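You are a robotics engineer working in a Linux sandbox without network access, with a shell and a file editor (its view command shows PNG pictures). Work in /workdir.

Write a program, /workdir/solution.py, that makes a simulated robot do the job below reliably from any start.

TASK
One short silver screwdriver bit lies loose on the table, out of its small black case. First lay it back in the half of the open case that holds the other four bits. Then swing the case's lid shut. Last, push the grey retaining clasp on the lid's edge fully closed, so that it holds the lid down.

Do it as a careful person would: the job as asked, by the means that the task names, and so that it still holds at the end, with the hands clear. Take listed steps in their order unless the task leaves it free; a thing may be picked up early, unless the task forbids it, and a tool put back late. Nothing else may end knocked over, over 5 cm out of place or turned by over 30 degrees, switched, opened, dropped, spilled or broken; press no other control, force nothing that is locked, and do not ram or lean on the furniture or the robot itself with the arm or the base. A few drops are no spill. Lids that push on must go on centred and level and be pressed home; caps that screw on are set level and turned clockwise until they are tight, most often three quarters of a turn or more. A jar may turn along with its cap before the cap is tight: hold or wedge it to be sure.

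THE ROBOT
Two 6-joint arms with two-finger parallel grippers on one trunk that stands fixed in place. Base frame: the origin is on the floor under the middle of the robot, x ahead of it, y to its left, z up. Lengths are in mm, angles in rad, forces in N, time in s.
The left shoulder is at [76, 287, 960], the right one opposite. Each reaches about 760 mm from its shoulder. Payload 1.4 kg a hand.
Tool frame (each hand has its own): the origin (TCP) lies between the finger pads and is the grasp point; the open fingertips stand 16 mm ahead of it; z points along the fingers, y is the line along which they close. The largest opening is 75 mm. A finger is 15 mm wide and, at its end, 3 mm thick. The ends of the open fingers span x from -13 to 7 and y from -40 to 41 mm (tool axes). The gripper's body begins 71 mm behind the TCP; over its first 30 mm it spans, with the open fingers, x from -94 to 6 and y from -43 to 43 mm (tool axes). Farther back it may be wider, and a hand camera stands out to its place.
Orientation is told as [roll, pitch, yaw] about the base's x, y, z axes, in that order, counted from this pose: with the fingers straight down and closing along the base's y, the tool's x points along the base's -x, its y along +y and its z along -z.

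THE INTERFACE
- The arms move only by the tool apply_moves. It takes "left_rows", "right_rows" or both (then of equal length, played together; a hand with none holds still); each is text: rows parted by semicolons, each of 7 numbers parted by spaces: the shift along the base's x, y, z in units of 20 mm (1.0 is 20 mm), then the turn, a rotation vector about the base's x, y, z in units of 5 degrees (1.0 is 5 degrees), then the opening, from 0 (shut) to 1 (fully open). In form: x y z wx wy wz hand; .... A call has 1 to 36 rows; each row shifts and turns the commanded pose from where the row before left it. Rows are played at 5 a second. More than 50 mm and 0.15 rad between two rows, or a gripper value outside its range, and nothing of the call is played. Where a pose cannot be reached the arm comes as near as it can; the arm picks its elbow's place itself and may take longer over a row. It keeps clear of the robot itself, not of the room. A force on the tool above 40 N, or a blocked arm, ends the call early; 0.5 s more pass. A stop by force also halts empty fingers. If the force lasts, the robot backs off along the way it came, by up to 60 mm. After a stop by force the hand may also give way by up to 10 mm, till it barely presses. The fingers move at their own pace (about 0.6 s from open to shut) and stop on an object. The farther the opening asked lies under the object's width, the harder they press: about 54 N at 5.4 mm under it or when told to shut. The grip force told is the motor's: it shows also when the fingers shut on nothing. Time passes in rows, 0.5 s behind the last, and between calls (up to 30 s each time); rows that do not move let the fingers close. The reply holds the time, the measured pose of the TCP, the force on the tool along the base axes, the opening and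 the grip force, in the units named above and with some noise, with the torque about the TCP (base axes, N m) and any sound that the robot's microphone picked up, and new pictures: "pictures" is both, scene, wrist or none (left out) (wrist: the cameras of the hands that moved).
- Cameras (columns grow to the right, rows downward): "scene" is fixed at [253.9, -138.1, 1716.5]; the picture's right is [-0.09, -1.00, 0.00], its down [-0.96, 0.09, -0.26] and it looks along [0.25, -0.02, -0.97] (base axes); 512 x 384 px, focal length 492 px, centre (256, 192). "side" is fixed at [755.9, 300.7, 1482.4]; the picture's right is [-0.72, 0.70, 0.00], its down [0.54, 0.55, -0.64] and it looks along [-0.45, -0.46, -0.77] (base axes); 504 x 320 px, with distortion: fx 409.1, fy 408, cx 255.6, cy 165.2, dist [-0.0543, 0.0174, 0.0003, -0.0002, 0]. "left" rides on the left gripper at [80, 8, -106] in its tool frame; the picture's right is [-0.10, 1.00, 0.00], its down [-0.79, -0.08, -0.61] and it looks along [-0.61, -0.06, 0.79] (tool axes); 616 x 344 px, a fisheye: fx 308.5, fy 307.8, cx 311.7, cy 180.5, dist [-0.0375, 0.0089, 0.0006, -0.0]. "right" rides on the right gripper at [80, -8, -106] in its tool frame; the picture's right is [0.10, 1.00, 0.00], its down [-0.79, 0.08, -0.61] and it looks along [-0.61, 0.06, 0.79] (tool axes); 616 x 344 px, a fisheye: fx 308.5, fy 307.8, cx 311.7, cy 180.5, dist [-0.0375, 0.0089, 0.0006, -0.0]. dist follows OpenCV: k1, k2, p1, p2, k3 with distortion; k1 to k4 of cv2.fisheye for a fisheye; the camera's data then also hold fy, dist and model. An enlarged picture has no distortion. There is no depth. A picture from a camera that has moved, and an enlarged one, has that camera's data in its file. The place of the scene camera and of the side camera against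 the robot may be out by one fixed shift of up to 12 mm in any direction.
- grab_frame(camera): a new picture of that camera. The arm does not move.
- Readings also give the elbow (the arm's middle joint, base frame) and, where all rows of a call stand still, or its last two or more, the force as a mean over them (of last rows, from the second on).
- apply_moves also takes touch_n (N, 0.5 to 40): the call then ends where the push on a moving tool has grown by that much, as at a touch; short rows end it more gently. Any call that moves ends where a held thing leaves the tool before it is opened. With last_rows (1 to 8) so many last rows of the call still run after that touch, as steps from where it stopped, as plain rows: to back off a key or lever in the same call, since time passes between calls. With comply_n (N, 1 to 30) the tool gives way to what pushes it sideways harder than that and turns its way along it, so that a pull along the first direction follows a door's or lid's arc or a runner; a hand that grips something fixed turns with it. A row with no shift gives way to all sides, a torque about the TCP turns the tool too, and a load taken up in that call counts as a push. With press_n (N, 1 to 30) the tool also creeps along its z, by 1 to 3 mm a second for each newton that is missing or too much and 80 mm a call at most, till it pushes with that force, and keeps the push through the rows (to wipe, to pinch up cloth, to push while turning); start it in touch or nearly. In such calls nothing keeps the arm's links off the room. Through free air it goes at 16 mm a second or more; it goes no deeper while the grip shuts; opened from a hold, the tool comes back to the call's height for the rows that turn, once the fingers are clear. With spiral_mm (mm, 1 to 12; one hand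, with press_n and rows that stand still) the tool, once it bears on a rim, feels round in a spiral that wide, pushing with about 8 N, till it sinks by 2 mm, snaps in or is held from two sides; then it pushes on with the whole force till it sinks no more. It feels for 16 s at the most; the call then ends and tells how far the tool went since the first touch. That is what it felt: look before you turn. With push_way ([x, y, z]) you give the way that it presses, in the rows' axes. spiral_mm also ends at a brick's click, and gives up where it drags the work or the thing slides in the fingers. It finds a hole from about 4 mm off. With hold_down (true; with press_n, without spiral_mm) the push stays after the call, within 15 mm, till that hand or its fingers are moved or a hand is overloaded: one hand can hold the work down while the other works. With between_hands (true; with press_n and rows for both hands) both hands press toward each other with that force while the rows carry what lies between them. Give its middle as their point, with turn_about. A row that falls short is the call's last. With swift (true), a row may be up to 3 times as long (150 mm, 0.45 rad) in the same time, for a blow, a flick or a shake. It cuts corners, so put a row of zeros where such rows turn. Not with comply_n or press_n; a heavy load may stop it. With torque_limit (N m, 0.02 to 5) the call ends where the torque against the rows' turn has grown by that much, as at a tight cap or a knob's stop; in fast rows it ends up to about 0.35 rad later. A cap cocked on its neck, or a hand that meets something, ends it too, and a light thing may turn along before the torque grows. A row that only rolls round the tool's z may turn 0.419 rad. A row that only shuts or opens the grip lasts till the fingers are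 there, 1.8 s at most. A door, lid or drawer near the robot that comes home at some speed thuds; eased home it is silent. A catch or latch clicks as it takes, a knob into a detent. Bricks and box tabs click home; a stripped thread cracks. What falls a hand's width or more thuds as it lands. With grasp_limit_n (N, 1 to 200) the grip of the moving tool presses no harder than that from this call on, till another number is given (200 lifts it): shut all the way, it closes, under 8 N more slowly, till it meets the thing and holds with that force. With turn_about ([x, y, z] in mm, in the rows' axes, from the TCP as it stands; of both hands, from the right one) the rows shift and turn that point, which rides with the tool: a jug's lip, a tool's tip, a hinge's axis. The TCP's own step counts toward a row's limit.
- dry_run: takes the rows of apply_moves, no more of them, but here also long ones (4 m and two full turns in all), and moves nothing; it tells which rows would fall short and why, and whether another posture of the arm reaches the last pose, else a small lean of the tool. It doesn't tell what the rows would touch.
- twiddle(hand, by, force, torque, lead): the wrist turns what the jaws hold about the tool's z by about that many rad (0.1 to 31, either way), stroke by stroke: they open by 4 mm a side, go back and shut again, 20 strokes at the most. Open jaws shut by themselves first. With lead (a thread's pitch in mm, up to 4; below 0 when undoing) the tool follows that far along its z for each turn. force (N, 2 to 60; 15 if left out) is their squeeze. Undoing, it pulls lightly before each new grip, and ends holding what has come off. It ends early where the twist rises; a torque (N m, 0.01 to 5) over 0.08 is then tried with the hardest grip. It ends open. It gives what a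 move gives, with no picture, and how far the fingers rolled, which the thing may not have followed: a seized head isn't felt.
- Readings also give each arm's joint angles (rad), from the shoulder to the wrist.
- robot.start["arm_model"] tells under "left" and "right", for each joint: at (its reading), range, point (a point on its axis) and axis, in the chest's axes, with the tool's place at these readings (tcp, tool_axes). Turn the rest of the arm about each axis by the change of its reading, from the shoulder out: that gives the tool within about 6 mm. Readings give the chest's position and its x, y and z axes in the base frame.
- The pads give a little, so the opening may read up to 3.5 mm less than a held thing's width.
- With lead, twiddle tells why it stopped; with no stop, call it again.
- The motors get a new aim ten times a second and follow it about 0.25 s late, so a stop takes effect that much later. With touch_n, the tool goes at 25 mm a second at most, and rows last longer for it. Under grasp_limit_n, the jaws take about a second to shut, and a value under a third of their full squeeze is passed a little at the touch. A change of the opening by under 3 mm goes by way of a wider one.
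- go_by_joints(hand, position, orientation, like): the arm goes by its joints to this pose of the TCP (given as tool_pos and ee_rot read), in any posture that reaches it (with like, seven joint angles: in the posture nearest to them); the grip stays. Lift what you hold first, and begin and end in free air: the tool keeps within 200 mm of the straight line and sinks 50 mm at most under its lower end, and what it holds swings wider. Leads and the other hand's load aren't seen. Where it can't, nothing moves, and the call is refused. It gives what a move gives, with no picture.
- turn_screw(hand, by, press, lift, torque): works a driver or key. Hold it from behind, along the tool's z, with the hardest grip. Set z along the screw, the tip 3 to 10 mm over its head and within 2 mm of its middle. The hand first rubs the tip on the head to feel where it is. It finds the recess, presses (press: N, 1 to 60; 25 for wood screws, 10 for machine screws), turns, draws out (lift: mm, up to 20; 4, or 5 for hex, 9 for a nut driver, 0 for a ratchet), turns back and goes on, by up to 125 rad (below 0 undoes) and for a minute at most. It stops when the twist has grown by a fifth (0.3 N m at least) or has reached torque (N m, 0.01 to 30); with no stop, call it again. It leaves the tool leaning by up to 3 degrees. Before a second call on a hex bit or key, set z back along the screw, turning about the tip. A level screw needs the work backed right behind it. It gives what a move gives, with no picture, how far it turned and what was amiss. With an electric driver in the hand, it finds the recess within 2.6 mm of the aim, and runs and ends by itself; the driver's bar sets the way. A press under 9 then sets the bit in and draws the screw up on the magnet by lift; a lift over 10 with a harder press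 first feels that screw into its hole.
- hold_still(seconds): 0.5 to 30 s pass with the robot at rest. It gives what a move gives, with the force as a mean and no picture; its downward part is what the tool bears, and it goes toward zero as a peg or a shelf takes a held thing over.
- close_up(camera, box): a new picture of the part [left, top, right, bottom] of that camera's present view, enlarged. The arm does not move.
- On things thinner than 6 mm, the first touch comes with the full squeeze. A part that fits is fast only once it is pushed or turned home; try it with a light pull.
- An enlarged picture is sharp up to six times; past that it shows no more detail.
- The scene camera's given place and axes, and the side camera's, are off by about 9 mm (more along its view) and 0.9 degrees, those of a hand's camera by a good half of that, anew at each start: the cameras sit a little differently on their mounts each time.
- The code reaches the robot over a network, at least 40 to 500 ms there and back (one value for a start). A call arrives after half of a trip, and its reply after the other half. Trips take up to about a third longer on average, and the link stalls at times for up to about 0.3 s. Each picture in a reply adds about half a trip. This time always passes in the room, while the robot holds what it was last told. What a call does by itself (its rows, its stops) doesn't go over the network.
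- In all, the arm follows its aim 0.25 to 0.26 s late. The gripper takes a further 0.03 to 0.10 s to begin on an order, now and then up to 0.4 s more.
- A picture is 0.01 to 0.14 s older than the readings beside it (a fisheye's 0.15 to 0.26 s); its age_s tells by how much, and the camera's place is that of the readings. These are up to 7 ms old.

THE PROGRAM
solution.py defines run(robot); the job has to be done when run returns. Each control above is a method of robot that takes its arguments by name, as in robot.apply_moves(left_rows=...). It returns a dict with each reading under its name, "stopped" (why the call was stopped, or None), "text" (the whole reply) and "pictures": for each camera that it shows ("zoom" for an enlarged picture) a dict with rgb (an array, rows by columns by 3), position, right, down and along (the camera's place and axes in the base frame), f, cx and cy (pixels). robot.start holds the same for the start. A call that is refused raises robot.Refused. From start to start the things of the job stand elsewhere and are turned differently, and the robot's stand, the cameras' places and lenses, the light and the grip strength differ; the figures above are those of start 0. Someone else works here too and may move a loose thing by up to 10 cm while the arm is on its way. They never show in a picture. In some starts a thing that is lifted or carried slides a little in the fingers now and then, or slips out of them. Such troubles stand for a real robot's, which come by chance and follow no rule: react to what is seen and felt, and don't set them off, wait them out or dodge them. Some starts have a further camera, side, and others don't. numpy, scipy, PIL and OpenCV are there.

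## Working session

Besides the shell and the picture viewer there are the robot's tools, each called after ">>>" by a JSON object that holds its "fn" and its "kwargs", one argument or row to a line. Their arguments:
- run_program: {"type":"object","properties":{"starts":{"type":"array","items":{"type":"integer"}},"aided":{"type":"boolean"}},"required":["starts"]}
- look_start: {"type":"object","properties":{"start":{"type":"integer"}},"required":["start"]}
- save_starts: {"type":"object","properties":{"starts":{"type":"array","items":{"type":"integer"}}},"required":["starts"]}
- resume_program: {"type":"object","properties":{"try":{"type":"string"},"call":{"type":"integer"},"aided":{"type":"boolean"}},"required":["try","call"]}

Start 0 reads:
t: 0.0
left_tool_pos: [248.6, 110.3, 1027.7]
left_ee_rot: [-0.007, 0.003, -0.002]
left_contact_force: [0.8, 0.5, 0.8]
left_moment: [0.0, -0.02, -0.01]
left_opening: 75.0
left_grip_force: 0.1
left_joint angles: [0.681, 0.12, 0.0, 1.51, 1.511, 1.564, 0.677]
left_elbow: [101.8, 268.5, 1224.2]
right_tool_pos: [271.9, -448.3, 995.5]
right_ee_rot: [-0.009, 0.0, -0.001]
right_contact_force: [0.6, 0.2, -0.6]
right_moment: [0.0, -0.05, 0.01]
right_opening: 75.1
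right_grip_force: 0.0
right_joint angles: [-0.522, 0.086, 0.0, 1.674, 1.377, 1.58, -0.518]
right_elbow: [99.0, -323.0, 1224.7]
chest position: [0.0, -0.2, 960.0]
chest axes: [[1.0, 0.0, 0.0], [0.0, 1.0, 0.0], [0.0, 0.0, 1.0]]
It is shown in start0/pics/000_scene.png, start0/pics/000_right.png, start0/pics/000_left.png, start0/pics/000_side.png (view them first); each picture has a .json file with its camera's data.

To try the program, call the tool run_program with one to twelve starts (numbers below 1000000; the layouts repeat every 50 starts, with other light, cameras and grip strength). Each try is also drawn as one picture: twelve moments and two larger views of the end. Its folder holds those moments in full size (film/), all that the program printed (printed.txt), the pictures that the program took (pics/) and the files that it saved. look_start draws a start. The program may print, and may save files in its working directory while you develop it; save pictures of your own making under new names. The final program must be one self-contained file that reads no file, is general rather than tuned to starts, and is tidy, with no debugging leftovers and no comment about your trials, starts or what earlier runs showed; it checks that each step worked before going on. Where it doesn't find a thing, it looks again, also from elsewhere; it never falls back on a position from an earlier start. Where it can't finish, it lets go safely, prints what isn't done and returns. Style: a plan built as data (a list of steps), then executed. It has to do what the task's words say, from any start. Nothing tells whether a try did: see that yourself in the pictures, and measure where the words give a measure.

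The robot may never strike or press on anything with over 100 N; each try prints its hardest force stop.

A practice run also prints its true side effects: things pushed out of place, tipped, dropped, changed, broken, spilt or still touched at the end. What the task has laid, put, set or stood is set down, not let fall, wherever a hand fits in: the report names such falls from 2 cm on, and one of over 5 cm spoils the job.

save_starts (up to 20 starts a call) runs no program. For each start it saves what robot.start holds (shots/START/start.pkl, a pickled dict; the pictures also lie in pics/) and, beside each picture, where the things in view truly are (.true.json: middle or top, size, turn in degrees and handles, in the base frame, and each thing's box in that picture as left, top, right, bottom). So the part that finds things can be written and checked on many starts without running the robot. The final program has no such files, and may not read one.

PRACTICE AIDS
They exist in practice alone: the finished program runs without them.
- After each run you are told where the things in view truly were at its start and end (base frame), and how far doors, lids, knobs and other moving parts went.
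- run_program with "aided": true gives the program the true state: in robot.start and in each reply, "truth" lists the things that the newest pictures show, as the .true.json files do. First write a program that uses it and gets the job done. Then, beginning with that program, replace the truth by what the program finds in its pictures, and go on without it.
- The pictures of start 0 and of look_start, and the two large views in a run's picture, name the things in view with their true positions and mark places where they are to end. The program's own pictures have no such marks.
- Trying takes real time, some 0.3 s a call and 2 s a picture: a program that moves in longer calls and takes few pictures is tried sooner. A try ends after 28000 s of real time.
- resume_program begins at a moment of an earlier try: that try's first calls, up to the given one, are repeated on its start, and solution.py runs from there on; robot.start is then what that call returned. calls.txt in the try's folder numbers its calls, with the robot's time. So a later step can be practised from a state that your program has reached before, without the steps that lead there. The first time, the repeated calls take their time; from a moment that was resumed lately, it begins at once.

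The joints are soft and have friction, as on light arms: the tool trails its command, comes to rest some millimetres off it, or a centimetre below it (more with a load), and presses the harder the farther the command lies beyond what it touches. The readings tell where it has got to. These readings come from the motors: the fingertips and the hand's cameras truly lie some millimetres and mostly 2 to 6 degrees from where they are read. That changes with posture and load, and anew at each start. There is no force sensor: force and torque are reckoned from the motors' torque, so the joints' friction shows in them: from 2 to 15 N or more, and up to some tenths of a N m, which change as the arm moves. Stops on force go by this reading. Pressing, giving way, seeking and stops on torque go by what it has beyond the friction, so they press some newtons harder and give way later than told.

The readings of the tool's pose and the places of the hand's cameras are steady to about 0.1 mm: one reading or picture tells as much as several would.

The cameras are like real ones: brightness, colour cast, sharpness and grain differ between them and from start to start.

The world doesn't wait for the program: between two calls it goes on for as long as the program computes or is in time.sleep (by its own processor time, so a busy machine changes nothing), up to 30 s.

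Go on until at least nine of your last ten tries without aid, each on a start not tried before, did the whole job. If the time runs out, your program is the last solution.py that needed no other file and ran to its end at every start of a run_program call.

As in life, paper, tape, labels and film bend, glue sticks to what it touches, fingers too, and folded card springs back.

```bash
cd /workdir; ls -laR . | head -50; cat start0/pics/*.json; nproc; python3 -V; pip list 2>/dev/null
```

```text
.:
total 16
drwxr-xr-x  4 agent agent 4096 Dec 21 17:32 .
drwxr-xr-x 22 root  root  4096 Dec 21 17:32 ..
drwxr-xr-x  2 agent agent 4096 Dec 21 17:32 pics
drwxr-xr-x  3 agent agent 4096 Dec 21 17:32 start0

./pics:
total 8
drwxr-xr-x 2 agent agent 4096 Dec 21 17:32 .
drwxr-xr-x 4 agent agent 4096 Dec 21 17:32 ..

./start0:
total 12
drwxr-xr-x 3 agent agent 4096 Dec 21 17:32 .
drwxr-xr-x 4 agent agent 4096 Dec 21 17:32 ..
drwxr-xr-x 2 agent agent 4096 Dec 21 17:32 pics

./start0/pics:
total 1212
drwxr-xr-x 2 agent agent   4096 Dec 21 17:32 .
drwxr-xr-x 3 agent agent   4096 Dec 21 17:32 ..
-rw-r--r-- 1 agent agent    267 Jan  1  1970 000_left.json
-rw-r--r-- 1 agent agent 313246 Jan  1  1970 000_left.png
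-rw-r--r-- 1 agent agent    271 Jan  1  1970 000_right.json
-rw-r--r-- 1 agent agent 279911 Jan  1  1970 000_right.png
-rw-r--r-- 1 agent agent    198 Jan  1  1970 000_scene.json
-rw-r--r-- 1 agent agent 348749 Jan  1  1970 000_scene.png
-rw-r--r-- 1 agent agent    274 Jan  1  1970 000_side.json
-rw-r--r-- 1 agent agent 264266 Jan  1  1970 000_side.png
{"position": [169.2, 119.4, 1134.6], "right": [0.1, 0.995, -0.0069], "down": [0.789, -0.0751, 0.6098], "along": [0.6062, -0.0664, -0.7926], "f": 308.5, "cx": 311.7, "cy": 180.5, "fy": 307.8, "dist": [-0.0375, 0.0089, 0.0006, -0.0], "model": "fisheye", "age_s": 0.181}{"position": [192.2, -455.2, 1100.9], "right": [-0.0949, 0.9954, -0.0088], "down": [0.7879, 0.0804, 0.6106], "along": [0.6085, 0.051, -0.7919], "f": 308.5, "cx": 311.7, "cy": 180.5, "fy": 307.8, "dist": [-0.0375, 0.0089, 0.0006, -0.0], "model": "fisheye", "age_s": 0.232}{"position": [253.9, -138.1, 1716.5], "right": [-0.0918, -0.9958, 0.0], "down": [-0.9626, 0.0887, -0.2559], "along": [0.2548, -0.0235, -0.9667], "f": 492.1, "cx": 256.0, "cy": 192.0, "age_s": 0.046}{"position": [755.9, 300.7, 1482.4], "right": [-0.7161, 0.698, 0.0], "down": [0.5377, 0.5516, -0.6376], "along": [-0.4451, -0.4566, -0.7704], "f": 409.1, "cx": 255.6, "cy": 165.2, "fy": 408.0, "dist": [-0.0543, 0.0174, 0.0003, -0.0002, 0], "model": "radial", "age_s": 0.051}2
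Python 3.13.15
```

View /workdir/start0/pics/000_scene.png

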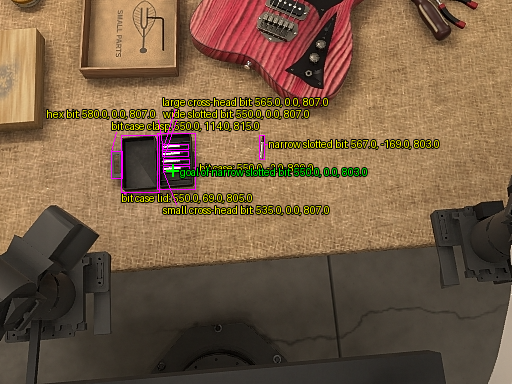

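View /workdir/start0/pics/000_right.png

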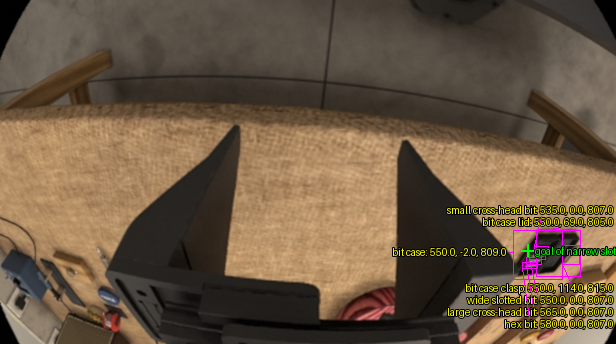

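View /workdir/start0/pics/000_left.png

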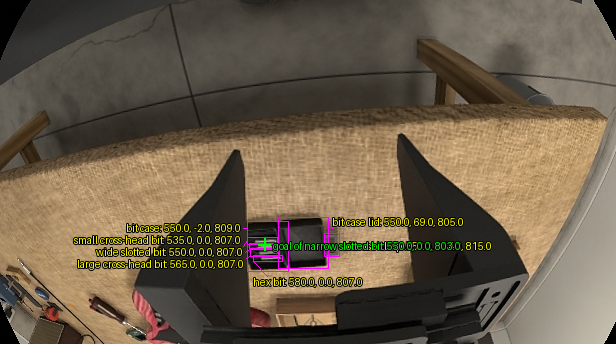

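View /workdir/start0/pics/000_side.png

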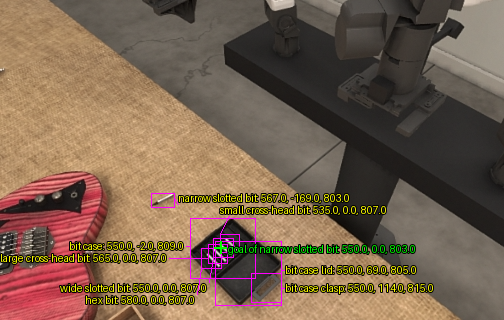

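>>> {"fn": "save_starts", "kwargs": {
  "starts": [0,1,2,3,4,5,6,7,8,9,10,11,12,13,14,15,16,17,18,19]
}}

```text
shots/0: start.pkl, pics/000_scene.true.json, pics/000_right.true.json, pics/000_left.true.json, pics/000_side.true.json
shots/1: start.pkl, pics/000_scene.true.json, pics/000_right.true.json, pics/000_left.true.json, pics/000_side.true.json
shots/2: start.pkl, pics/000_scene.true.json, pics/000_right.true.json, pics/000_left.true.json, pics/000_side.true.json
shots/3: start.pkl, pics/000_scene.true.json, pics/000_right.true.json, pics/000_left.true.json, pics/000_side.true.json
shots/4: start.pkl, pics/000_scene.true.json, pics/000_right.true.json, pics/000_left.true.json, pics/000_side.true.json
shots/5: start.pkl, pics/000_scene.true.json, pics/000_right.true.json, pics/000_left.true.json, pics/000_side.true.json
shots/6: start.pkl, pics/000_scene.true.json, pics/000_right.true.json, pics/000_left.true.json, pics/000_side.true.json
shots/7: start.pkl, pics/000_scene.true.json, pics/000_right.true.json, pics/000_left.true.json, pics/000_side.true.json
shots/8: start.pkl, pics/000_scene.true.json, pics/000_right.true.json, pics/000_left.true.json, pics/000_side.true.json
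shots/9: start.pkl, pics/000_scene.true.json, pics/000_right.true.json, pics/000_left.true.json, pics/000_side.true.json
shots/10: start.pkl, pics/000_scene.true.json, pics/000_right.true.json, pics/000_left.true.json, pics/000_side.true.json
shots/11: start.pkl, pics/000_scene.true.json, pics/000_right.true.json, pics/000_left.true.json, pics/000_side.true.json
shots/12: start.pkl, pics/000_scene.true.json, pics/000_right.true.json, pics/000_left.true.json, pics/000_side.true.json
shots/13: start.pkl, pics/000_scene.true.json, pics/000_right.true.json, pics/000_left.true.json, pics/000_side.true.json
shots/14: start.pkl, pics/000_scene.true.json, pics/000_right.true.json, pics/000_left.true.json, pics/000_side.true.json
shots/15: start.pkl, pics/000_scene.true.json, pics/000_right.true.json, pics/000_left.true.json, pics/000_side.true.json
shots/16: start.pkl, pics/000_scene.true.json, pics/000_right.true.json, pics/000_left.true.json, pics/000_side.true.json
shots/17: start.pkl, pics/000_scene.true.json, pics/000_right.true.json, pics/000_left.true.json, pics/000_side.true.json
shots/18: start.pkl, pics/000_scene.true.json, pics/000_right.true.json, pics/000_left.true.json, pics/000_side.true.json
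shots/19: start.pkl, pics/000_scene.true.json, pics/000_right.true.json, pics/000_left.true.json, pics/000_side.true.json
```

```bash
cd /workdir; ls -R shots | head -40; cat shots/0/pics/*scene.true.json; python3 -c "
import numpy, scipy, cv2, PIL; print(numpy.__version__, scipy.__version__, cv2.__version__, PIL.__version__)"; free -g
```

```text
shots:
0
1
10
11
12
13
14
15
16
17
18
19
2
3
4
5
6
7
8
9

shots/0:
pics
start.pkl

shots/0/pics:
000_left.json
000_left.png
000_left.true.json
000_right.json
000_right.png
000_right.true.json
000_scene.json
000_scene.png
000_scene.true.json
000_side.json
000_side.png
000_side.true.json

{"time_s": 0.0, "things": [{"name": "narrow slotted bit", "centre": [567.0, -169.0, 803.0], "size": [50.0, 7.0, 6.0], "yaw": -10.0, "tilt": 0, "foot_top_z": [800.0, 806.0], "box": [259, 135, 264, 159]}, {"name": "bit case", "top": [550.0, 0.0, 803.0], "size": [56.0, 96.0], "yaw": -90.0}, {"name": "bit case lid", "centre": [550.0, 69.0, 805.0], "handles": [[550.0, 102.0, 816.0]], "moves": "turns", "axis": [1.0, 0.0, 0.0], "pivot": [550.0, 34.0, 818.0], "now": -0.0, "shut_open": [180.0, 0.0], "box": [121, 135, 159, 192]}, {"name": "bit case clasp", "centre": [550.0, 114.0, 815.0], "handles": [[550.0, 123.0, 815.0]], "moves": "turns", "axis": [1.0, 0.0, 0.0], "pivot": [550.0, 103.0, 815.0], "now": -0.0, "shut_open": [90.0, 0.0], "box": [111, 151, 122, 178]}, {"name": "small cross-head bit", "centre": [535.0, 0.0, 807.0], "size": [50.0, 7.0, 6.0], "yaw": -90.0, "tilt": 0, "foot_top_z": [804.0, 810.0], "box": [163, 166, 189, 171]}, {"name": "wide slotted bit", "centre": [550.0, 0.0, 807.0], "size": [50.0, 7.0, 6.0], "yaw": -90.0, "tilt": 0, "foot_top_z": [804.0, 810.0], "box": [163, 159, 189, 164]}, {"name": "bit case", "centre": [550.0, -2.0, 809.0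], "size": [70.0, 105.0, 18.0], "yaw": -90.0, "tilt": 0, "foot_top_z": [800.0, 818.0], "box": [157, 133, 195, 189]}, {"name": "large cross-head bit", "centre": [565.0, 0.0, 807.0], "size": [50.0, 7.0, 6.0], "yaw": -90.0, "tilt": 0, "foot_top_z": [804.0, 810.0], "box": [162, 151, 188, 156]}, {"name": "hex bit", "centre": [580.0, 0.0, 807.0], "size": [50.0, 7.0, 6.0], "yaw": -90.0, "tilt": 0, "foot_top_z": [804.0, 810.0], "box": [162, 144, 188, 149]}]}2.3.5 1.16.1 4.12.0 12.3.0
               total        used        free      shared  buff/cache   available
Mem:               3           0           3           0           0           3
Swap:              0           0           0
```

>>> {"fn": "save_starts", "kwargs": {
  "starts": [20,21,22,23,24,25,26,27,28,29,30,31,32,33,34,35,36,37,38,39]
}}

```text
shots/20: start.pkl, pics/000_scene.true.json, pics/000_right.true.json, pics/000_left.true.json, pics/000_side.true.json
shots/21: start.pkl, pics/000_scene.true.json, pics/000_right.true.json, pics/000_left.true.json, pics/000_side.true.json
shots/22: start.pkl, pics/000_scene.true.json, pics/000_right.true.json, pics/000_left.true.json, pics/000_side.true.json
shots/23: start.pkl, pics/000_scene.true.json, pics/000_right.true.json, pics/000_left.true.json, pics/000_side.true.json
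shots/24: start.pkl, pics/000_scene.true.json, pics/000_right.true.json, pics/000_left.true.json, pics/000_side.true.json
shots/25: start.pkl, pics/000_scene.true.json, pics/000_right.true.json, pics/000_left.true.json, pics/000_side.true.json
shots/26: start.pkl, pics/000_scene.true.json, pics/000_right.true.json, pics/000_left.true.json, pics/000_side.true.json
shots/27: start.pkl, pics/000_scene.true.json, pics/000_right.true.json, pics/000_left.true.json, pics/000_side.true.json
shots/28: start.pkl, pics/000_scene.true.json, pics/000_right.true.json, pics/000_left.true.json, pics/000_side.true.json
shots/29: start.pkl, pics/000_scene.true.json, pics/000_right.true.json, pics/000_left.true.json, pics/000_side.true.json
shots/30: start.pkl, pics/000_scene.true.json, pics/000_right.true.json, pics/000_left.true.json, pics/000_side.true.json
shots/31: start.pkl, pics/000_scene.true.json, pics/000_right.true.json, pics/000_left.true.json, pics/000_side.true.json
shots/32: start.pkl, pics/000_scene.true.json, pics/000_right.true.json, pics/000_left.true.json, pics/000_side.true.json
shots/33: start.pkl, pics/000_scene.true.json, pics/000_right.true.json, pics/000_left.true.json, pics/000_side.true.json
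shots/34: start.pkl, pics/000_scene.true.json, pics/000_right.true.json, pics/000_left.true.json, pics/000_side.true.json
shots/35: start.pkl, pics/000_scene.true.json, pics/000_right.true.json, pics/000_left.true.json, pics/000_side.true.json
shots/36: start.pkl, pics/000_scene.true.json, pics/000_right.true.json, pics/000_left.true.json, pics/000_side.true.json
shots/37: start.pkl, pics/000_scene.true.json, pics/000_right.true.json, pics/000_left.true.json, pics/000_side.true.json
shots/38: start.pkl, pics/000_scene.true.json, pics/000_right.true.json, pics/000_left.true.json, pics/000_side.true.json
shots/39: start.pkl, pics/000_scene.true.json, pics/000_right.true.json, pics/000_left.true.json, pics/000_side.true.json
```

```bash
cd /workdir; cat > tab.py <<'E'
import pickle,json,glob,os,sys
import numpy as np
for s in sorted(int(x) for x in os.listdir('shots')):
    st=pickle.load(open(f'shots/{s}/start.pkl','rb'))
    th=json.load(open(f'shots/{s}/pics/000_scene.true.json'))['things']
    case=[t for t in th if t['name']=='bit case' and 'top' in t][0]
    lid=[t for t in th if t['name']=='bit case lid'][0]
    cl=[t for t in th if t['name']=='bit case clasp'][0]
    bits=[t for t in th if t['name'].endswith(' bit')]
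    c=np.array(case['top'][:2]); a=np.radians(case['yaw'])
    R=np.array([[np.cos(a),np.sin(a)],[-np.sin(a),np.cos(a)]])
    loose=max(bits,key=lambda b:np.linalg.norm(np.array(b['centre'][:2])-c))
    print(s,case['top'],case['size'],case['yaw'],'lid',np.round(R@(np.array(lid['centre'][:2])-c)),lid['now'],cl['now'],'loose',loose['name'],loose['centre'],loose['yaw'],loose['size'],[tuple(np.round(R@(np.array(b['centre'][:2])-c)).astype(int).tolist()) for b in bits if b is not loose],list(st['pictures']), st['chest position'] if 'chest position' in st else '')
E
python3 tab.py; python3 -c "
import pickle
st=pickle.load(open('shots/0/start.pkl','rb'))
for k,v in st.items():
    if k!='pictures': print(k,v)
for k,v in st['pictures'].items(): print(k,{a:(b if a!='rgb' else b.shape) for a,b in v.items()})
"
```

```text
0 [550.0, 0.0, 803.0] [56.0, 96.0] -90.0 lid [-69.   0.] -0.0 -0.0 loose narrow slotted bit [567.0, -169.0, 803.0] -10.0 [50.0, 7.0, 6.0] [(0, -15), (0, 0), (0, 15), (0, 30)] ['scene', 'right', 'left', 'side'] [0.0, -0.2, 960.0]
1 [500.0, 50.0, 803.0] [56.0, 96.0] -90.0 lid [-69.   0.] -0.0 -0.0 loose narrow slotted bit [497.0, -23.0, 803.0] -121.0 [50.0, 7.0, 6.0] [(0, -15), (0, 0), (0, 15), (0, 30)] ['scene', 'right', 'left', 'side'] [0.1, 0.0, 959.9]
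2 [550.0, 0.0, 803.0] [56.0, 96.0] -90.0 lid [-69.   0.] -0.0 -0.0 loose narrow slotted bit [471.0, -227.0, 803.0] 137.0 [50.0, 7.0, 6.0] [(0, -15), (0, 0), (0, 15), (0, 30)] ['scene', 'right', 'left', 'side'] [0.1, -0.0, 960.1]
3 [500.0, 50.0, 803.0] [56.0, 96.0] -90.0 lid [-69.   0.] -0.0 -0.0 loose narrow slotted bit [519.0, -207.0, 803.0] -56.0 [50.0, 7.0, 6.0] [(0, -15), (0, 0), (0, 15), (0, 30)] ['scene', 'right', 'left', 'side'] [-0.2, -0.0, 959.9]
4 [500.0, 0.0, 803.0] [56.0, 96.0] -90.0 lid [-69.   0.] -0.0 -0.0 loose narrow slotted bit [518.0, -181.0, 803.0] 147.0 [50.0, 7.0, 6.0] [(0, -15), (0, 0), (0, 15), (0, 30)] ['scene', 'right', 'left', 'side'] [-0.2, 0.1, 959.9]
5 [500.0, 50.0, 803.0] [56.0, 96.0] -90.0 lid [-69.   0.] -0.0 -0.0 loose narrow slotted bit [399.0, -45.0, 803.0] -53.0 [50.0, 7.0, 6.0] [(0, -15), (0, 0), (0, 15), (0, 30)] ['scene', 'right', 'left', 'side'] [0.1, 0.0, 959.9]
6 [450.0, 50.0, 803.0] [56.0, 96.0] -90.0 lid [-69.   0.] -0.0 -0.0 loose narrow slotted bit [330.0, -171.0, 803.0] 178.0 [50.0, 7.0, 6.0] [(0, -15), (0, 0), (0, 15), (0, 30)] ['scene', 'right', 'left', 'side'] [0.1, 0.0, 960.1]
7 [450.0, -50.0, 803.0] [56.0, 96.0] -90.0 lid [-69.   0.] -0.0 -0.0 loose narrow slotted bit [410.0, -292.0, 803.0] -160.0 [50.0, 7.0, 6.0] [(0, -15), (0, 0), (0, 15), (0, 30)] ['scene', 'right', 'left', 'side'] [0.1, -0.1, 959.9]
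8 [500.0, 0.0, 803.0] [56.0, 96.0] -90.0 lid [-69.   0.] -0.0 -0.0 loose narrow slotted bit [444.0, -60.0, 803.0] -16.0 [50.0, 7.0, 6.0] [(0, -15), (0, 0), (0, 15), (0, 30)] ['scene', 'right', 'left', 'side'] [0.0, -0.0, 960.0]
9 [500.0, 50.0, 803.0] [56.0, 96.0] -90.0 lid [-69.   0.] -0.0 -0.0 loose narrow slotted bit [524.0, -110.0, 803.0] 23.0 [50.0, 7.0, 6.0] [(0, -15), (0, 0), (0, 15), (0, 30)] ['scene', 'right', 'left', 'side'] [-0.0, -0.0, 959.9]
10 [550.0, -50.0, 803.0] [56.0, 96.0] -90.0 lid [-69.   0.] -0.0 -0.0 loose narrow slotted bit [403.0, -123.0, 803.0] -112.0 [50.0, 7.0, 6.0] [(0, -15), (0, 0), (0, 15), (0, 30)] ['scene', 'right', 'left', 'side'] [-0.1, 0.0, 959.9]
11 [500.0, 0.0, 803.0] [56.0, 96.0] -90.0 lid [-69.   0.] -0.0 -0.0 loose narrow slotted bit [423.0, -214.0, 803.0] -95.0 [50.0, 7.0, 6.0] [(0, -15), (0, 0), (0, 15), (0, 30)] ['scene', 'right', 'left', 'side'] [0.1, -0.1, 959.9]
12 [550.0, 0.0, 803.0] [56.0, 96.0] -90.0 lid [-69.   0.] -0.0 -0.0 loose narrow slotted bit [409.0, -113.0, 803.0] 28.0 [50.0, 7.0, 6.0] [(0, -15), (0, 0), (0, 15), (0, 30)] ['scene', 'right', 'left', 'side'] [-0.0, 0.0, 960.1]
13 [500.0, 50.0, 803.0] [56.0, 96.0] -90.0 lid [-69.   0.] -0.0 -0.0 loose narrow slotted bit [486.0, -42.0, 803.0] -49.0 [50.0, 7.0, 6.0] [(0, -15), (0, 0), (0, 15), (0, 30)] ['scene', 'right', 'left', 'side'] [-0.1, 0.0, 959.9]
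14 [500.0, 50.0, 803.0] [56.0, 96.0] -90.0 lid [-69.   0.] -0.0 -0.0 loose narrow slotted bit [353.0, -114.0, 803.0] -147.0 [50.0, 7.0, 6.0] [(0, -15), (0, 0), (0, 15), (0, 30)] ['scene', 'right', 'left', 'side'] [0.2, -0.1, 960.0]
15 [450.0, -50.0, 803.0] [56.0, 96.0] -90.0 lid [-69.   0.] -0.0 -0.0 loose narrow slotted bit [428.0, -325.0, 803.0] -50.0 [50.0, 7.0, 6.0] [(0, -15), (0, 0), (0, 15), (0, 30)] ['scene', 'right', 'left', 'side'] [-0.1, -0.1, 960.0]
16 [450.0, 0.0, 803.0] [56.0, 96.0] -90.0 lid [-69.   0.] -0.0 -0.0 loose narrow slotted bit [287.0, -63.0, 803.0] -166.0 [50.0, 7.0, 6.0] [(0, -15), (0, 0), (0, 15), (0, 30)] ['scene', 'right', 'left', 'side'] [0.1, 0.0, 960.1]
17 [450.0, -50.0, 803.0] [56.0, 96.0] -90.0 lid [-69.   0.] -0.0 -0.0 loose narrow slotted bit [331.0, -110.0, 803.0] -125.0 [50.0, 7.0, 6.0] [(0, -15), (0, 0), (0, 15), (0, 30)] ['scene', 'right', 'left', 'side'] [-0.2, 0.0, 960.0]
18 [450.0, 50.0, 803.0] [56.0, 96.0] -90.0 lid [-69.   0.] -0.0 -0.0 loose narrow slotted bit [320.0, -51.0, 803.0] 165.0 [50.0, 7.0, 6.0] [(0, -15), (0, 0), (0, 15), (0, 30)] ['scene', 'right', 'left', 'side'] [-0.1, -0.0, 960.0]
19 [450.0, 50.0, 803.0] [56.0, 96.0] -90.0 lid [-69.   0.] -0.0 -0.0 loose narrow slotted bit [309.0, -118.0, 803.0] 71.0 [50.0, 7.0, 6.0] [(0, -15), (0, 0), (0, 15), (0, 30)] ['scene', 'right', 'left', 'side'] [-0.1, 0.1, 959.9]
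20 [450.0, -50.0, 803.0] [56.0, 96.0] -90.0 lid [-69.   0.] -0.0 -0.0 loose narrow slotted bit [384.0, -191.0, 803.0] 91.0 [50.0, 7.0, 6.0] [(0, -15), (0, 0), (0, 15), (0, 30)] ['scene', 'right', 'left', 'side'] [-0.1, 0.1, 960.2]
21 [450.0, 50.0, 803.0] [56.0, 96.0] -90.0 lid [-69.   0.] -0.0 -0.0 loose narrow slotted bit [352.0, 12.0, 803.0] 98.0 [50.0, 7.0, 6.0] [(0, -15), (0, 0), (0, 15), (0, 30)] ['scene', 'right', 'left', 'side'] [-0.0, 0.2, 959.9]
22 [500.0, -50.0, 803.0] [56.0, 96.0] -90.0 lid [-69.   0.] -0.0 -0.0 loose narrow slotted bit [444.0, -216.0, 803.0] -40.0 [50.0, 7.0, 6.0] [(0, -15), (0, 0), (0, 15), (0, 30)] ['scene', 'right', 'left', 'side'] [-0.1, 0.2, 960.2]
23 [550.0, -50.0, 803.0] [56.0, 96.0] -90.0 lid [-69.   0.] -0.0 -0.0 loose narrow slotted bit [430.0, -175.0, 803.0] -80.0 [50.0, 7.0, 6.0] [(0, -15), (0, 0), (0, 15), (0, 30)] ['scene', 'right', 'left', 'side'] [-0.1, -0.1, 960.0]
24 [500.0, 50.0, 803.0] [56.0, 96.0] -90.0 lid [-69.   0.] -0.0 -0.0 loose narrow slotted bit [454.0, -128.0, 803.0] -45.0 [50.0, 7.0, 6.0] [(0, -15), (0, 0), (0, 15), (0, 30)] ['scene', 'right', 'left', 'side'] [0.2, 0.0, 960.1]
25 [500.0, 0.0, 803.0] [56.0, 96.0] -90.0 lid [-69.   0.] -0.0 -0.0 loose narrow slotted bit [403.0, -125.0, 803.0] 14.0 [50.0, 7.0, 6.0] [(0, -15), (0, 0), (0, 15), (0, 30)] ['scene', 'right', 'left', 'side'] [-0.1, 0.1, 959.9]
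26 [550.0, 0.0, 803.0] [56.0, 96.0] -90.0 lid [-69.   0.] -0.0 -0.0 loose narrow slotted bit [416.0, -121.0, 803.0] -49.0 [50.0, 7.0, 6.0] [(0, -15), (0, 0), (0, 15), (0, 30)] ['scene', 'right', 'left', 'side'] [-0.0, -0.0, 959.9]
27 [500.0, 50.0, 803.0] [56.0, 96.0] -90.0 lid [-69.   0.] -0.0 -0.0 loose narrow slotted bit [332.0, -43.0, 803.0] 166.0 [50.0, 7.0, 6.0] [(0, -15), (0, 0), (0, 15), (0, 30)] ['scene', 'right', 'left', 'side'] [0.1, -0.0, 960.0]
28 [550.0, -50.0, 803.0] [56.0, 96.0] -90.0 lid [-69.   0.] -0.0 -0.0 loose narrow slotted bit [533.0, -184.0, 803.0] -42.0 [50.0, 7.0, 6.0] [(0, -15), (0, 0), (0, 15), (0, 30)] ['scene', 'right', 'left', 'side'] [-0.1, 0.2, 960.1]
29 [500.0, 50.0, 803.0] [56.0, 96.0] -90.0 lid [-69.   0.] -0.0 -0.0 loose narrow slotted bit [382.0, 40.0, 803.0] -155.0 [50.0, 7.0, 6.0] [(0, -15), (0, 0), (0, 15), (0, 30)] ['scene', 'right', 'left', 'side'] [-0.2, 0.1, 960.0]
30 [450.0, 0.0, 803.0] [56.0, 96.0] -90.0 lid [-69.   0.] -0.0 -0.0 loose narrow slotted bit [372.0, -164.0, 803.0] 139.0 [50.0, 7.0, 6.0] [(0, -15), (0, 0), (0, 15), (0, 30)] ['scene', 'right', 'left', 'side'] [-0.1, 0.1, 960.1]
31 [500.0, -50.0, 803.0] [56.0, 96.0] -90.0 lid [-69.   0.] -0.0 -0.0 loose narrow slotted bit [484.0, -243.0, 803.0] -128.0 [50.0, 7.0, 6.0] [(0, -15), (0, 0), (0, 15), (0, 30)] ['scene', 'right', 'left', 'side'] [-0.0, 0.3, 959.9]
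32 [550.0, 50.0, 803.0] [56.0, 96.0] -90.0 lid [-69.   0.] -0.0 -0.0 loose narrow slotted bit [426.0, -7.0, 803.0] 77.0 [50.0, 7.0, 6.0] [(0, -15), (0, 0), (0, 15), (0, 30)] ['scene', 'right', 'left', 'side'] [-0.1, 0.0, 959.8]
33 [500.0, 0.0, 803.0] [56.0, 96.0] -90.0 lid [-69.   0.] -0.0 -0.0 loose narrow slotted bit [400.0, -166.0, 803.0] 154.0 [50.0, 7.0, 6.0] [(0, -15), (0, 0), (0, 15), (0, 30)] ['scene', 'right', 'left', 'side'] [0.1, -0.1, 960.1]
34 [450.0, 0.0, 803.0] [56.0, 96.0] -90.0 lid [-69.   0.] -0.0 -0.0 loose narrow slotted bit [365.0, -116.0, 803.0] 123.0 [50.0, 7.0, 6.0] [(0, -15), (0, 0), (0, 15), (0, 30)] ['scene', 'right', 'left', 'side'] [0.0, 0.0, 960.0]
35 [500.0, 0.0, 803.0] [56.0, 96.0] -90.0 lid [-69.   0.] -0.0 -0.0 loose narrow slotted bit [470.0, -222.0, 803.0] -32.0 [50.0, 7.0, 6.0] [(0, -15), (0, 0), (0, 15), (0, 30)] ['scene', 'right', 'left', 'side'] [0.1, 0.2, 960.0]
36 [500.0, -50.0, 803.0] [56.0, 96.0] -90.0 lid [-69.   0.] -0.0 -0.0 loose narrow slotted bit [420.0, -208.0, 803.0] 103.0 [50.0, 7.0, 6.0] [(0, -15), (0, 0), (0, 15), (0, 30)] ['scene', 'right', 'left', 'side'] [-0.2, 0.1, 959.9]
37 [500.0, 0.0, 803.0] [56.0, 96.0] -90.0 lid [-69.   0.] -0.0 -0.0 loose narrow slotted bit [382.0, -117.0, 803.0] -119.0 [50.0, 7.0, 6.0] [(0, -15), (0, 0), (0, 15), (0, 30)] ['scene', 'right', 'left', 'side'] [0.2, -0.1, 960.0]
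38 [500.0, 0.0, 803.0] [56.0, 96.0] -90.0 lid [-69.   0.] -0.0 -0.0 loose narrow slotted bit [520.0, -235.0, 803.0] 59.0 [50.0, 7.0, 6.0] [(0, -15), (0, 0), (0, 15), (0, 30)] ['scene', 'right', 'left', 'side'] [-0.0, -0.1, 960.0]
39 [500.0, 50.0, 803.0] [56.0, 96.0] -90.0 lid [-69.   0.] -0.0 -0.0 loose narrow slotted bit [414.0, -162.0, 803.0] 111.0 [50.0, 7.0, 6.0] [(0, -15), (0, 0), (0, 15), (0, 30)] ['scene', 'right', 'left', 'side'] [-0.0, 0.0, 959.9]
stopped None
text t: 0.0
left_tool_pos: [248.6, 110.3, 1027.7]
left_ee_rot: [-0.007, 0.003, -0.002]
left_contact_force: [0.8, 0.5, 0.8]
left_moment: [0.0, -0.02, -0.01]
left_opening: 75.0
left_grip_force: 0.1
left_joint angles: [0.681, 0.12, 0.0, 1.51, 1.511, 1.564, 0.677]
left_elbow: [101.8, 268.5, 1224.2]
right_tool_pos: [271.9, -448.3, 995.5]
right_ee_rot: [-0.009, 0.0, -0.001]
right_contact_force: [0.6, 0.2, -0.6]
right_moment: [0.0, -0.05, 0.01]
right_opening: 75.1
right_grip_force: 0.0
right_joint angles: [-0.522, 0.086, 0.0, 1.674, 1.377, 1.58, -0.518]
right_elbow: [99.0, -323.0, 1224.7]
chest position: [0.0, -0.2, 960.0]
chest axes: [[1.0, 0.0, 0.0], [0.0, 1.0, 0.0], [0.0, 0.0, 1.0]]
t 0.0
left_tool_pos [248.6, 110.3, 1027.7]
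left_ee_rot [-0.007, 0.003, -0.002]
left_contact_force [0.8, 0.5, 0.8]
left_moment [0.0, -0.02, -0.01]
left_opening 75.0
left_grip_force 0.1
left_joint angles [0.681, 0.12, 0.0, 1.51, 1.511, 1.564, 0.677]
left_elbow [101.8, 268.5, 1224.2]
right_tool_pos [271.9, -448.3, 995.5]
right_ee_rot [-0.009, 0.0, -0.001]
right_contact_force [0.6, 0.2, -0.6]
right_moment [0.0, -0.05, 0.01]
right_opening 75.1
right_grip_force 0.0
right_joint angles [-0.522, 0.086, 0.0, 1.674, 1.377, 1.58, -0.518]
right_elbow [99.0, -323.0, 1224.7]
chest position [0.0, -0.2, 960.0]
chest axes [[1.0, 0.0, 0.0], [0.0, 1.0, 0.0], [0.0, 0.0, 1.0]]
arm_model {'left': {'at': [0.68033, 0.1199, 0.0, 1.50919, 1.51076, 1.56382, 0.67806], 'range': [[-2.58309, 3.01942], [-1.53589, 2.05949], [0.0, 0.0], [0.03491, 3.05433], [-1.53589, 1.53589], [0.03491, 3.10669], [-2.05949, 2.05949]], 'point': [[60.0, 300.0, -40.9], [75.5, 287.4, 0.0], [75.5, 287.4, 0.0], [100.1, 267.5, 262.1], [292.9, 111.5, 307.7], [323.7, 86.6, 233.8], [292.9, 111.2, 198.4]], 'axis': [[0.0, 0.0, -1.0], [0.6291, 0.7773, 0.0], [0.0, 0.0, 0.0], [0.6291, 0.7773, 0.0], [0.6291, 0.7773, 0.0], [0.7773, -0.6291, 0.0017], [0.0031, 0.0065, 1.0]], 'slides': [False, False, False, False, False, False, False], 'tcp': [248.5, 110.4, 67.6], 'tool_axes': [[-1.0, 0.0024, 0.0031], [0.0024, 1.0, -0.0065], [-0.0031, -0.0065, -1.0]]}, 'right': {'at': [-0.52098, 0.08622, 0.0, 1.67429, 1.37706, 1.57917, -0.51871], 'range': [[-2.58309, 3.01942], [-1.53589, 2.05949], [0.0, 0.0], [0.03491, 3.05433], [-1.53589, 1.53589], [0.03491, 3.10669], [-2.05949, 2.05949]], 'point': [[60.0, -300.0, -40.9], [77.4, -309.9, 0.0], [77.4, -309.9, 0.0], [97.1, -321.2, 263.0], [315.6, -446.7, 275.7], [350.1, -466.5, 201.9], [315.8, -447.2, 166.4]], 'axis': [[0.0, 0.0, 1.0], [0.4978, 0.8673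, 0.0], [0.0, 0.0, 0.0], [0.4978, 0.8673, 0.0], [0.4978, 0.8673, 0.0], [-0.8673, 0.4978, -0.004], [-0.0007, -0.0093, -1.0]], 'slides': [False, False, False, False, False, False, False], 'tcp': [271.7, -448.3, 35.5], 'tool_axes': [[-1.0, 0.0024, 0.0006], [0.0024, 1.0, -0.0093], [-0.0007, -0.0093, -1.0]]}}
scene {'position': array([ 253.9, -138.1, 1716.5]), 'right': array([-0.0918, -0.9958,  0.    ]), 'down': array([-0.9626,  0.0887, -0.2559]), 'along': array([ 0.2548, -0.0235, -0.9667]), 'f': 492.1, 'cx': 256.0, 'cy': 192.0, 'age_s': 0.046, 'rgb': (384, 512, 3)}
right {'position': array([ 192.2, -455.2, 1100.9]), 'right': array([-0.0949,  0.9954, -0.0088]), 'down': array([0.7879, 0.0804, 0.6106]), 'along': array([ 0.6085,  0.051 , -0.7919]), 'f': 308.5, 'cx': 311.7, 'cy': 180.5, 'fy': 307.8, 'dist': array([-0.0375,  0.0089,  0.0006, -0.    ]), 'model': 'fisheye', 'age_s': 0.232, 'rgb': (344, 616, 3)}
left {'position': array([ 169.2,  119.4, 1134.6]), 'right': array([ 0.1   ,  0.995 , -0.0069]), 'down': array([ 0.789 , -0.0751,  0.6098]), 'along': array([ 0.6062, -0.0664, -0.7926]), 'f': 308.5, 'cx': 311.7, 'cy': 180.5, 'fy': 307.8, 'dist': array([-0.0375,  0.0089,  0.0006, -0.    ]), 'model': 'fisheye', 'age_s': 0.181, 'rgb': (344, 616, 3)}
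side {'position': array([ 755.9,  300.7, 1482.4]), 'right': array([-0.7161,  0.698 ,  0.    ]), 'down': array([ 0.5377,  0.5516, -0.6376]), 'along': array([-0.4451, -0.4566, -0.7704]), 'f': 409.1, 'cx': 255.6, 'cy': 165.2, 'fy': 408.0, 'dist': array([-0.0543,  0.0174,  0.0003, -0.0002,  0.    ]), 'model': 'radial', 'age_s': 0.051, 'rgb': (320, 504, 3)}
```

>>> {"fn": "save_starts", "kwargs": {
  "starts": [40,41,42,43,44,45,46,47,48,49]
}}

```text
shots/40: start.pkl, pics/000_scene.true.json, pics/000_right.true.json, pics/000_left.true.json, pics/000_side.true.json
shots/41: start.pkl, pics/000_scene.true.json, pics/000_right.true.json, pics/000_left.true.json, pics/000_side.true.json
shots/42: start.pkl, pics/000_scene.true.json, pics/000_right.true.json, pics/000_left.true.json, pics/000_side.true.json
shots/43: start.pkl, pics/000_scene.true.json, pics/000_right.true.json, pics/000_left.true.json, pics/000_side.true.json
shots/44: start.pkl, pics/000_scene.true.json, pics/000_right.true.json, pics/000_left.true.json, pics/000_side.true.json
shots/45: start.pkl, pics/000_scene.true.json, pics/000_right.true.json, pics/000_left.true.json, pics/000_side.true.json
shots/46: start.pkl, pics/000_scene.true.json, pics/000_right.true.json, pics/000_left.true.json, pics/000_side.true.json
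shots/47: start.pkl, pics/000_scene.true.json, pics/000_right.true.json, pics/000_left.true.json, pics/000_side.true.json
shots/48: start.pkl, pics/000_scene.true.json, pics/000_right.true.json, pics/000_left.true.json, pics/000_side.true.json
shots/49: start.pkl, pics/000_scene.true.json, pics/000_right.true.json, pics/000_left.true.json, pics/000_side.true.json
```

```bash
cd /workdir; python3 tab.py | tail -10 | cut -c1-150; cat > mont.py <<'E'
import pickle,sys,numpy as np,cv2
ims=[]
for s in range(int(sys.argv[1]),int(sys.argv[2])):
    st=pickle.load(open(f'shots/{s}/start.pkl','rb'))
    im=st['pictures']['scene']['rgb'][:,:,::-1].copy()
    cv2.putText(im,str(s),(5,370),0,0.8,(0,255,0),2)
    ims.append(im)
rows=[np.hstack(ims[i:i+4]) for i in range(0,len(ims),4)]
cv2.imwrite('m.png',np.vstack(rows))
E
python3 mont.py 0 12
```

```text
40 [550.0, 0.0, 803.0] [56.0, 96.0] -90.0 lid [-69.   0.] -0.0 -0.0 loose narrow slotted bit [472.0, -75.0, 803.0] 115.0 [50.0, 7.0, 6.0] [(0, -15), (
41 [500.0, 0.0, 803.0] [56.0, 96.0] -90.0 lid [-69.   0.] -0.0 -0.0 loose narrow slotted bit [527.0, -146.0, 803.0] 154.0 [50.0, 7.0, 6.0] [(0, -15), 
42 [550.0, 0.0, 803.0] [56.0, 96.0] -90.0 lid [-69.   0.] -0.0 -0.0 loose narrow slotted bit [485.0, -197.0, 803.0] -101.0 [50.0, 7.0, 6.0] [(0, -15),
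43 [500.0, 0.0, 803.0] [56.0, 96.0] -90.0 lid [-69.   0.] -0.0 -0.0 loose narrow slotted bit [405.0, -20.0, 803.0] -30.0 [50.0, 7.0, 6.0] [(0, -15), (
44 [500.0, -50.0, 803.0] [56.0, 96.0] -90.0 lid [-69.   0.] -0.0 -0.0 loose narrow slotted bit [419.0, -116.0, 803.0] -59.0 [50.0, 7.0, 6.0] [(0, -15)
45 [500.0, 0.0, 803.0] [56.0, 96.0] -90.0 lid [-69.   0.] -0.0 -0.0 loose narrow slotted bit [388.0, -133.0, 803.0] 85.0 [50.0, 7.0, 6.0] [(0, -15), (
46 [500.0, 50.0, 803.0] [56.0, 96.0] -90.0 lid [-69.   0.] -0.0 -0.0 loose narrow slotted bit [400.0, -31.0, 803.0] 116.0 [50.0, 7.0, 6.0] [(0, -15), 
47 [500.0, -50.0, 803.0] [56.0, 96.0] -90.0 lid [-69.   0.] -0.0 -0.0 loose narrow slotted bit [396.0, -174.0, 803.0] -34.0 [50.0, 7.0, 6.0] [(0, -15)
48 [500.0, 0.0, 803.0] [56.0, 96.0] -90.0 lid [-69.   0.] -0.0 -0.0 loose narrow slotted bit [470.0, -110.0, 803.0] -166.0 [50.0, 7.0, 6.0] [(0, -15),
49 [550.0, 0.0, 803.0] [56.0, 96.0] -90.0 lid [-69.   0.] -0.0 -0.0 loose narrow slotted bit [569.0, -161.0, 803.0] -159.0 [50.0, 7.0, 6.0] [(0, -15),
```

View /workdir/m.png

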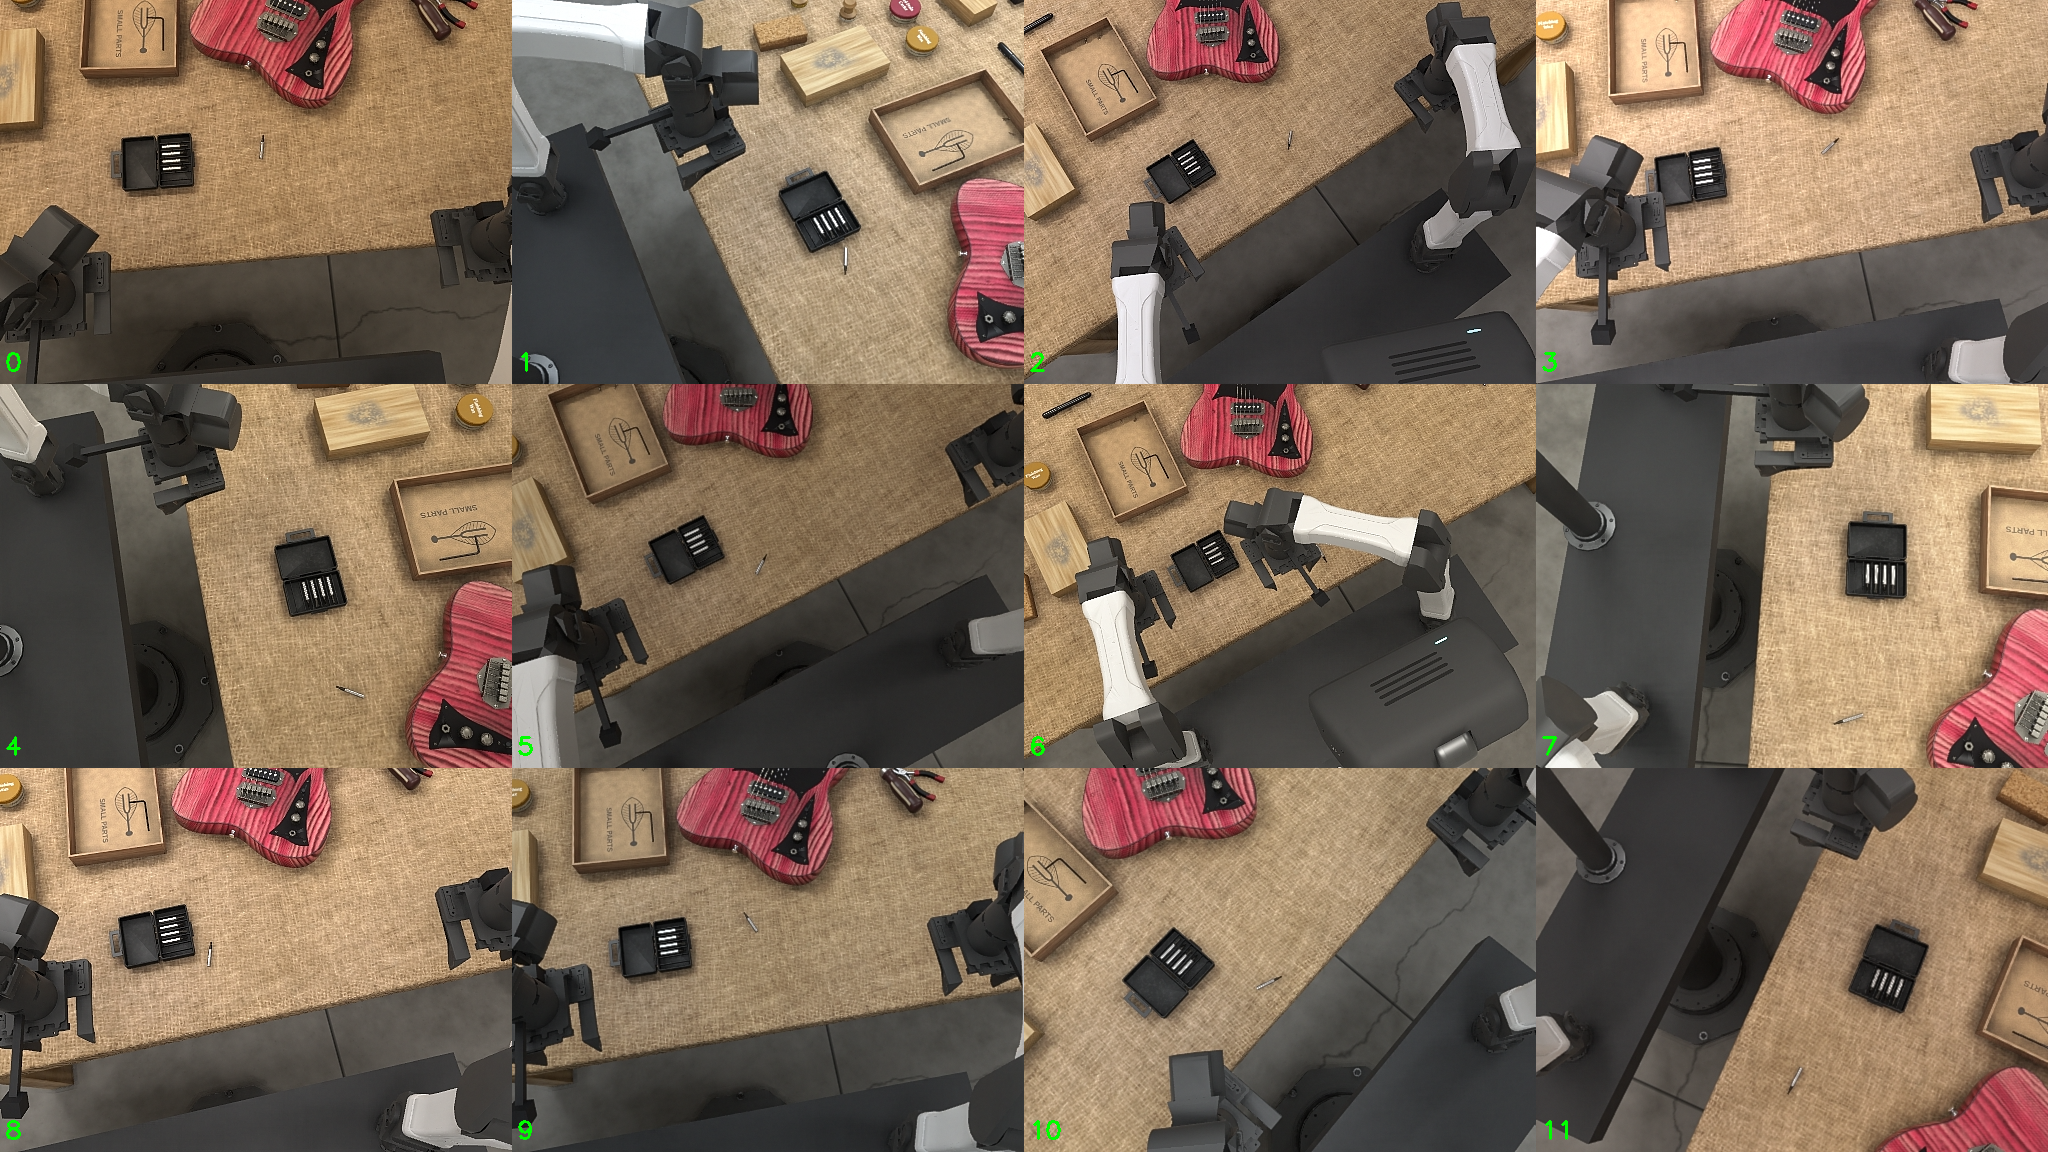

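```bash
cd /workdir; cat > solution.py <<'E'
import numpy as np
def proj(p,X):
    d=np.array(X)-p['position']; z=d@p['along']
    return p['cx']+p['f']*(d@p['right'])/z, p['cy']+p['f']*(d@p['down'])/z
def run(robot):
    th=robot.start['truth']
    print(th)
    case=[t for t in th if t['name']=='bit case' and 'top' in t][0]
    c=np.array(case['top'])+[0,40,0]
    for cam in ('scene','side'):
        u,v=proj(robot.start['pictures'][cam],c)
        r=robot.close_up(camera=cam,box=[int(u-60),int(v-45),int(u+60),int(v+45)])
        print(r['text'], {k:(v if k!='rgb' else v.shape) for k,v in r['pictures']['zoom'].items()})
E
```

```text
(no output)
```

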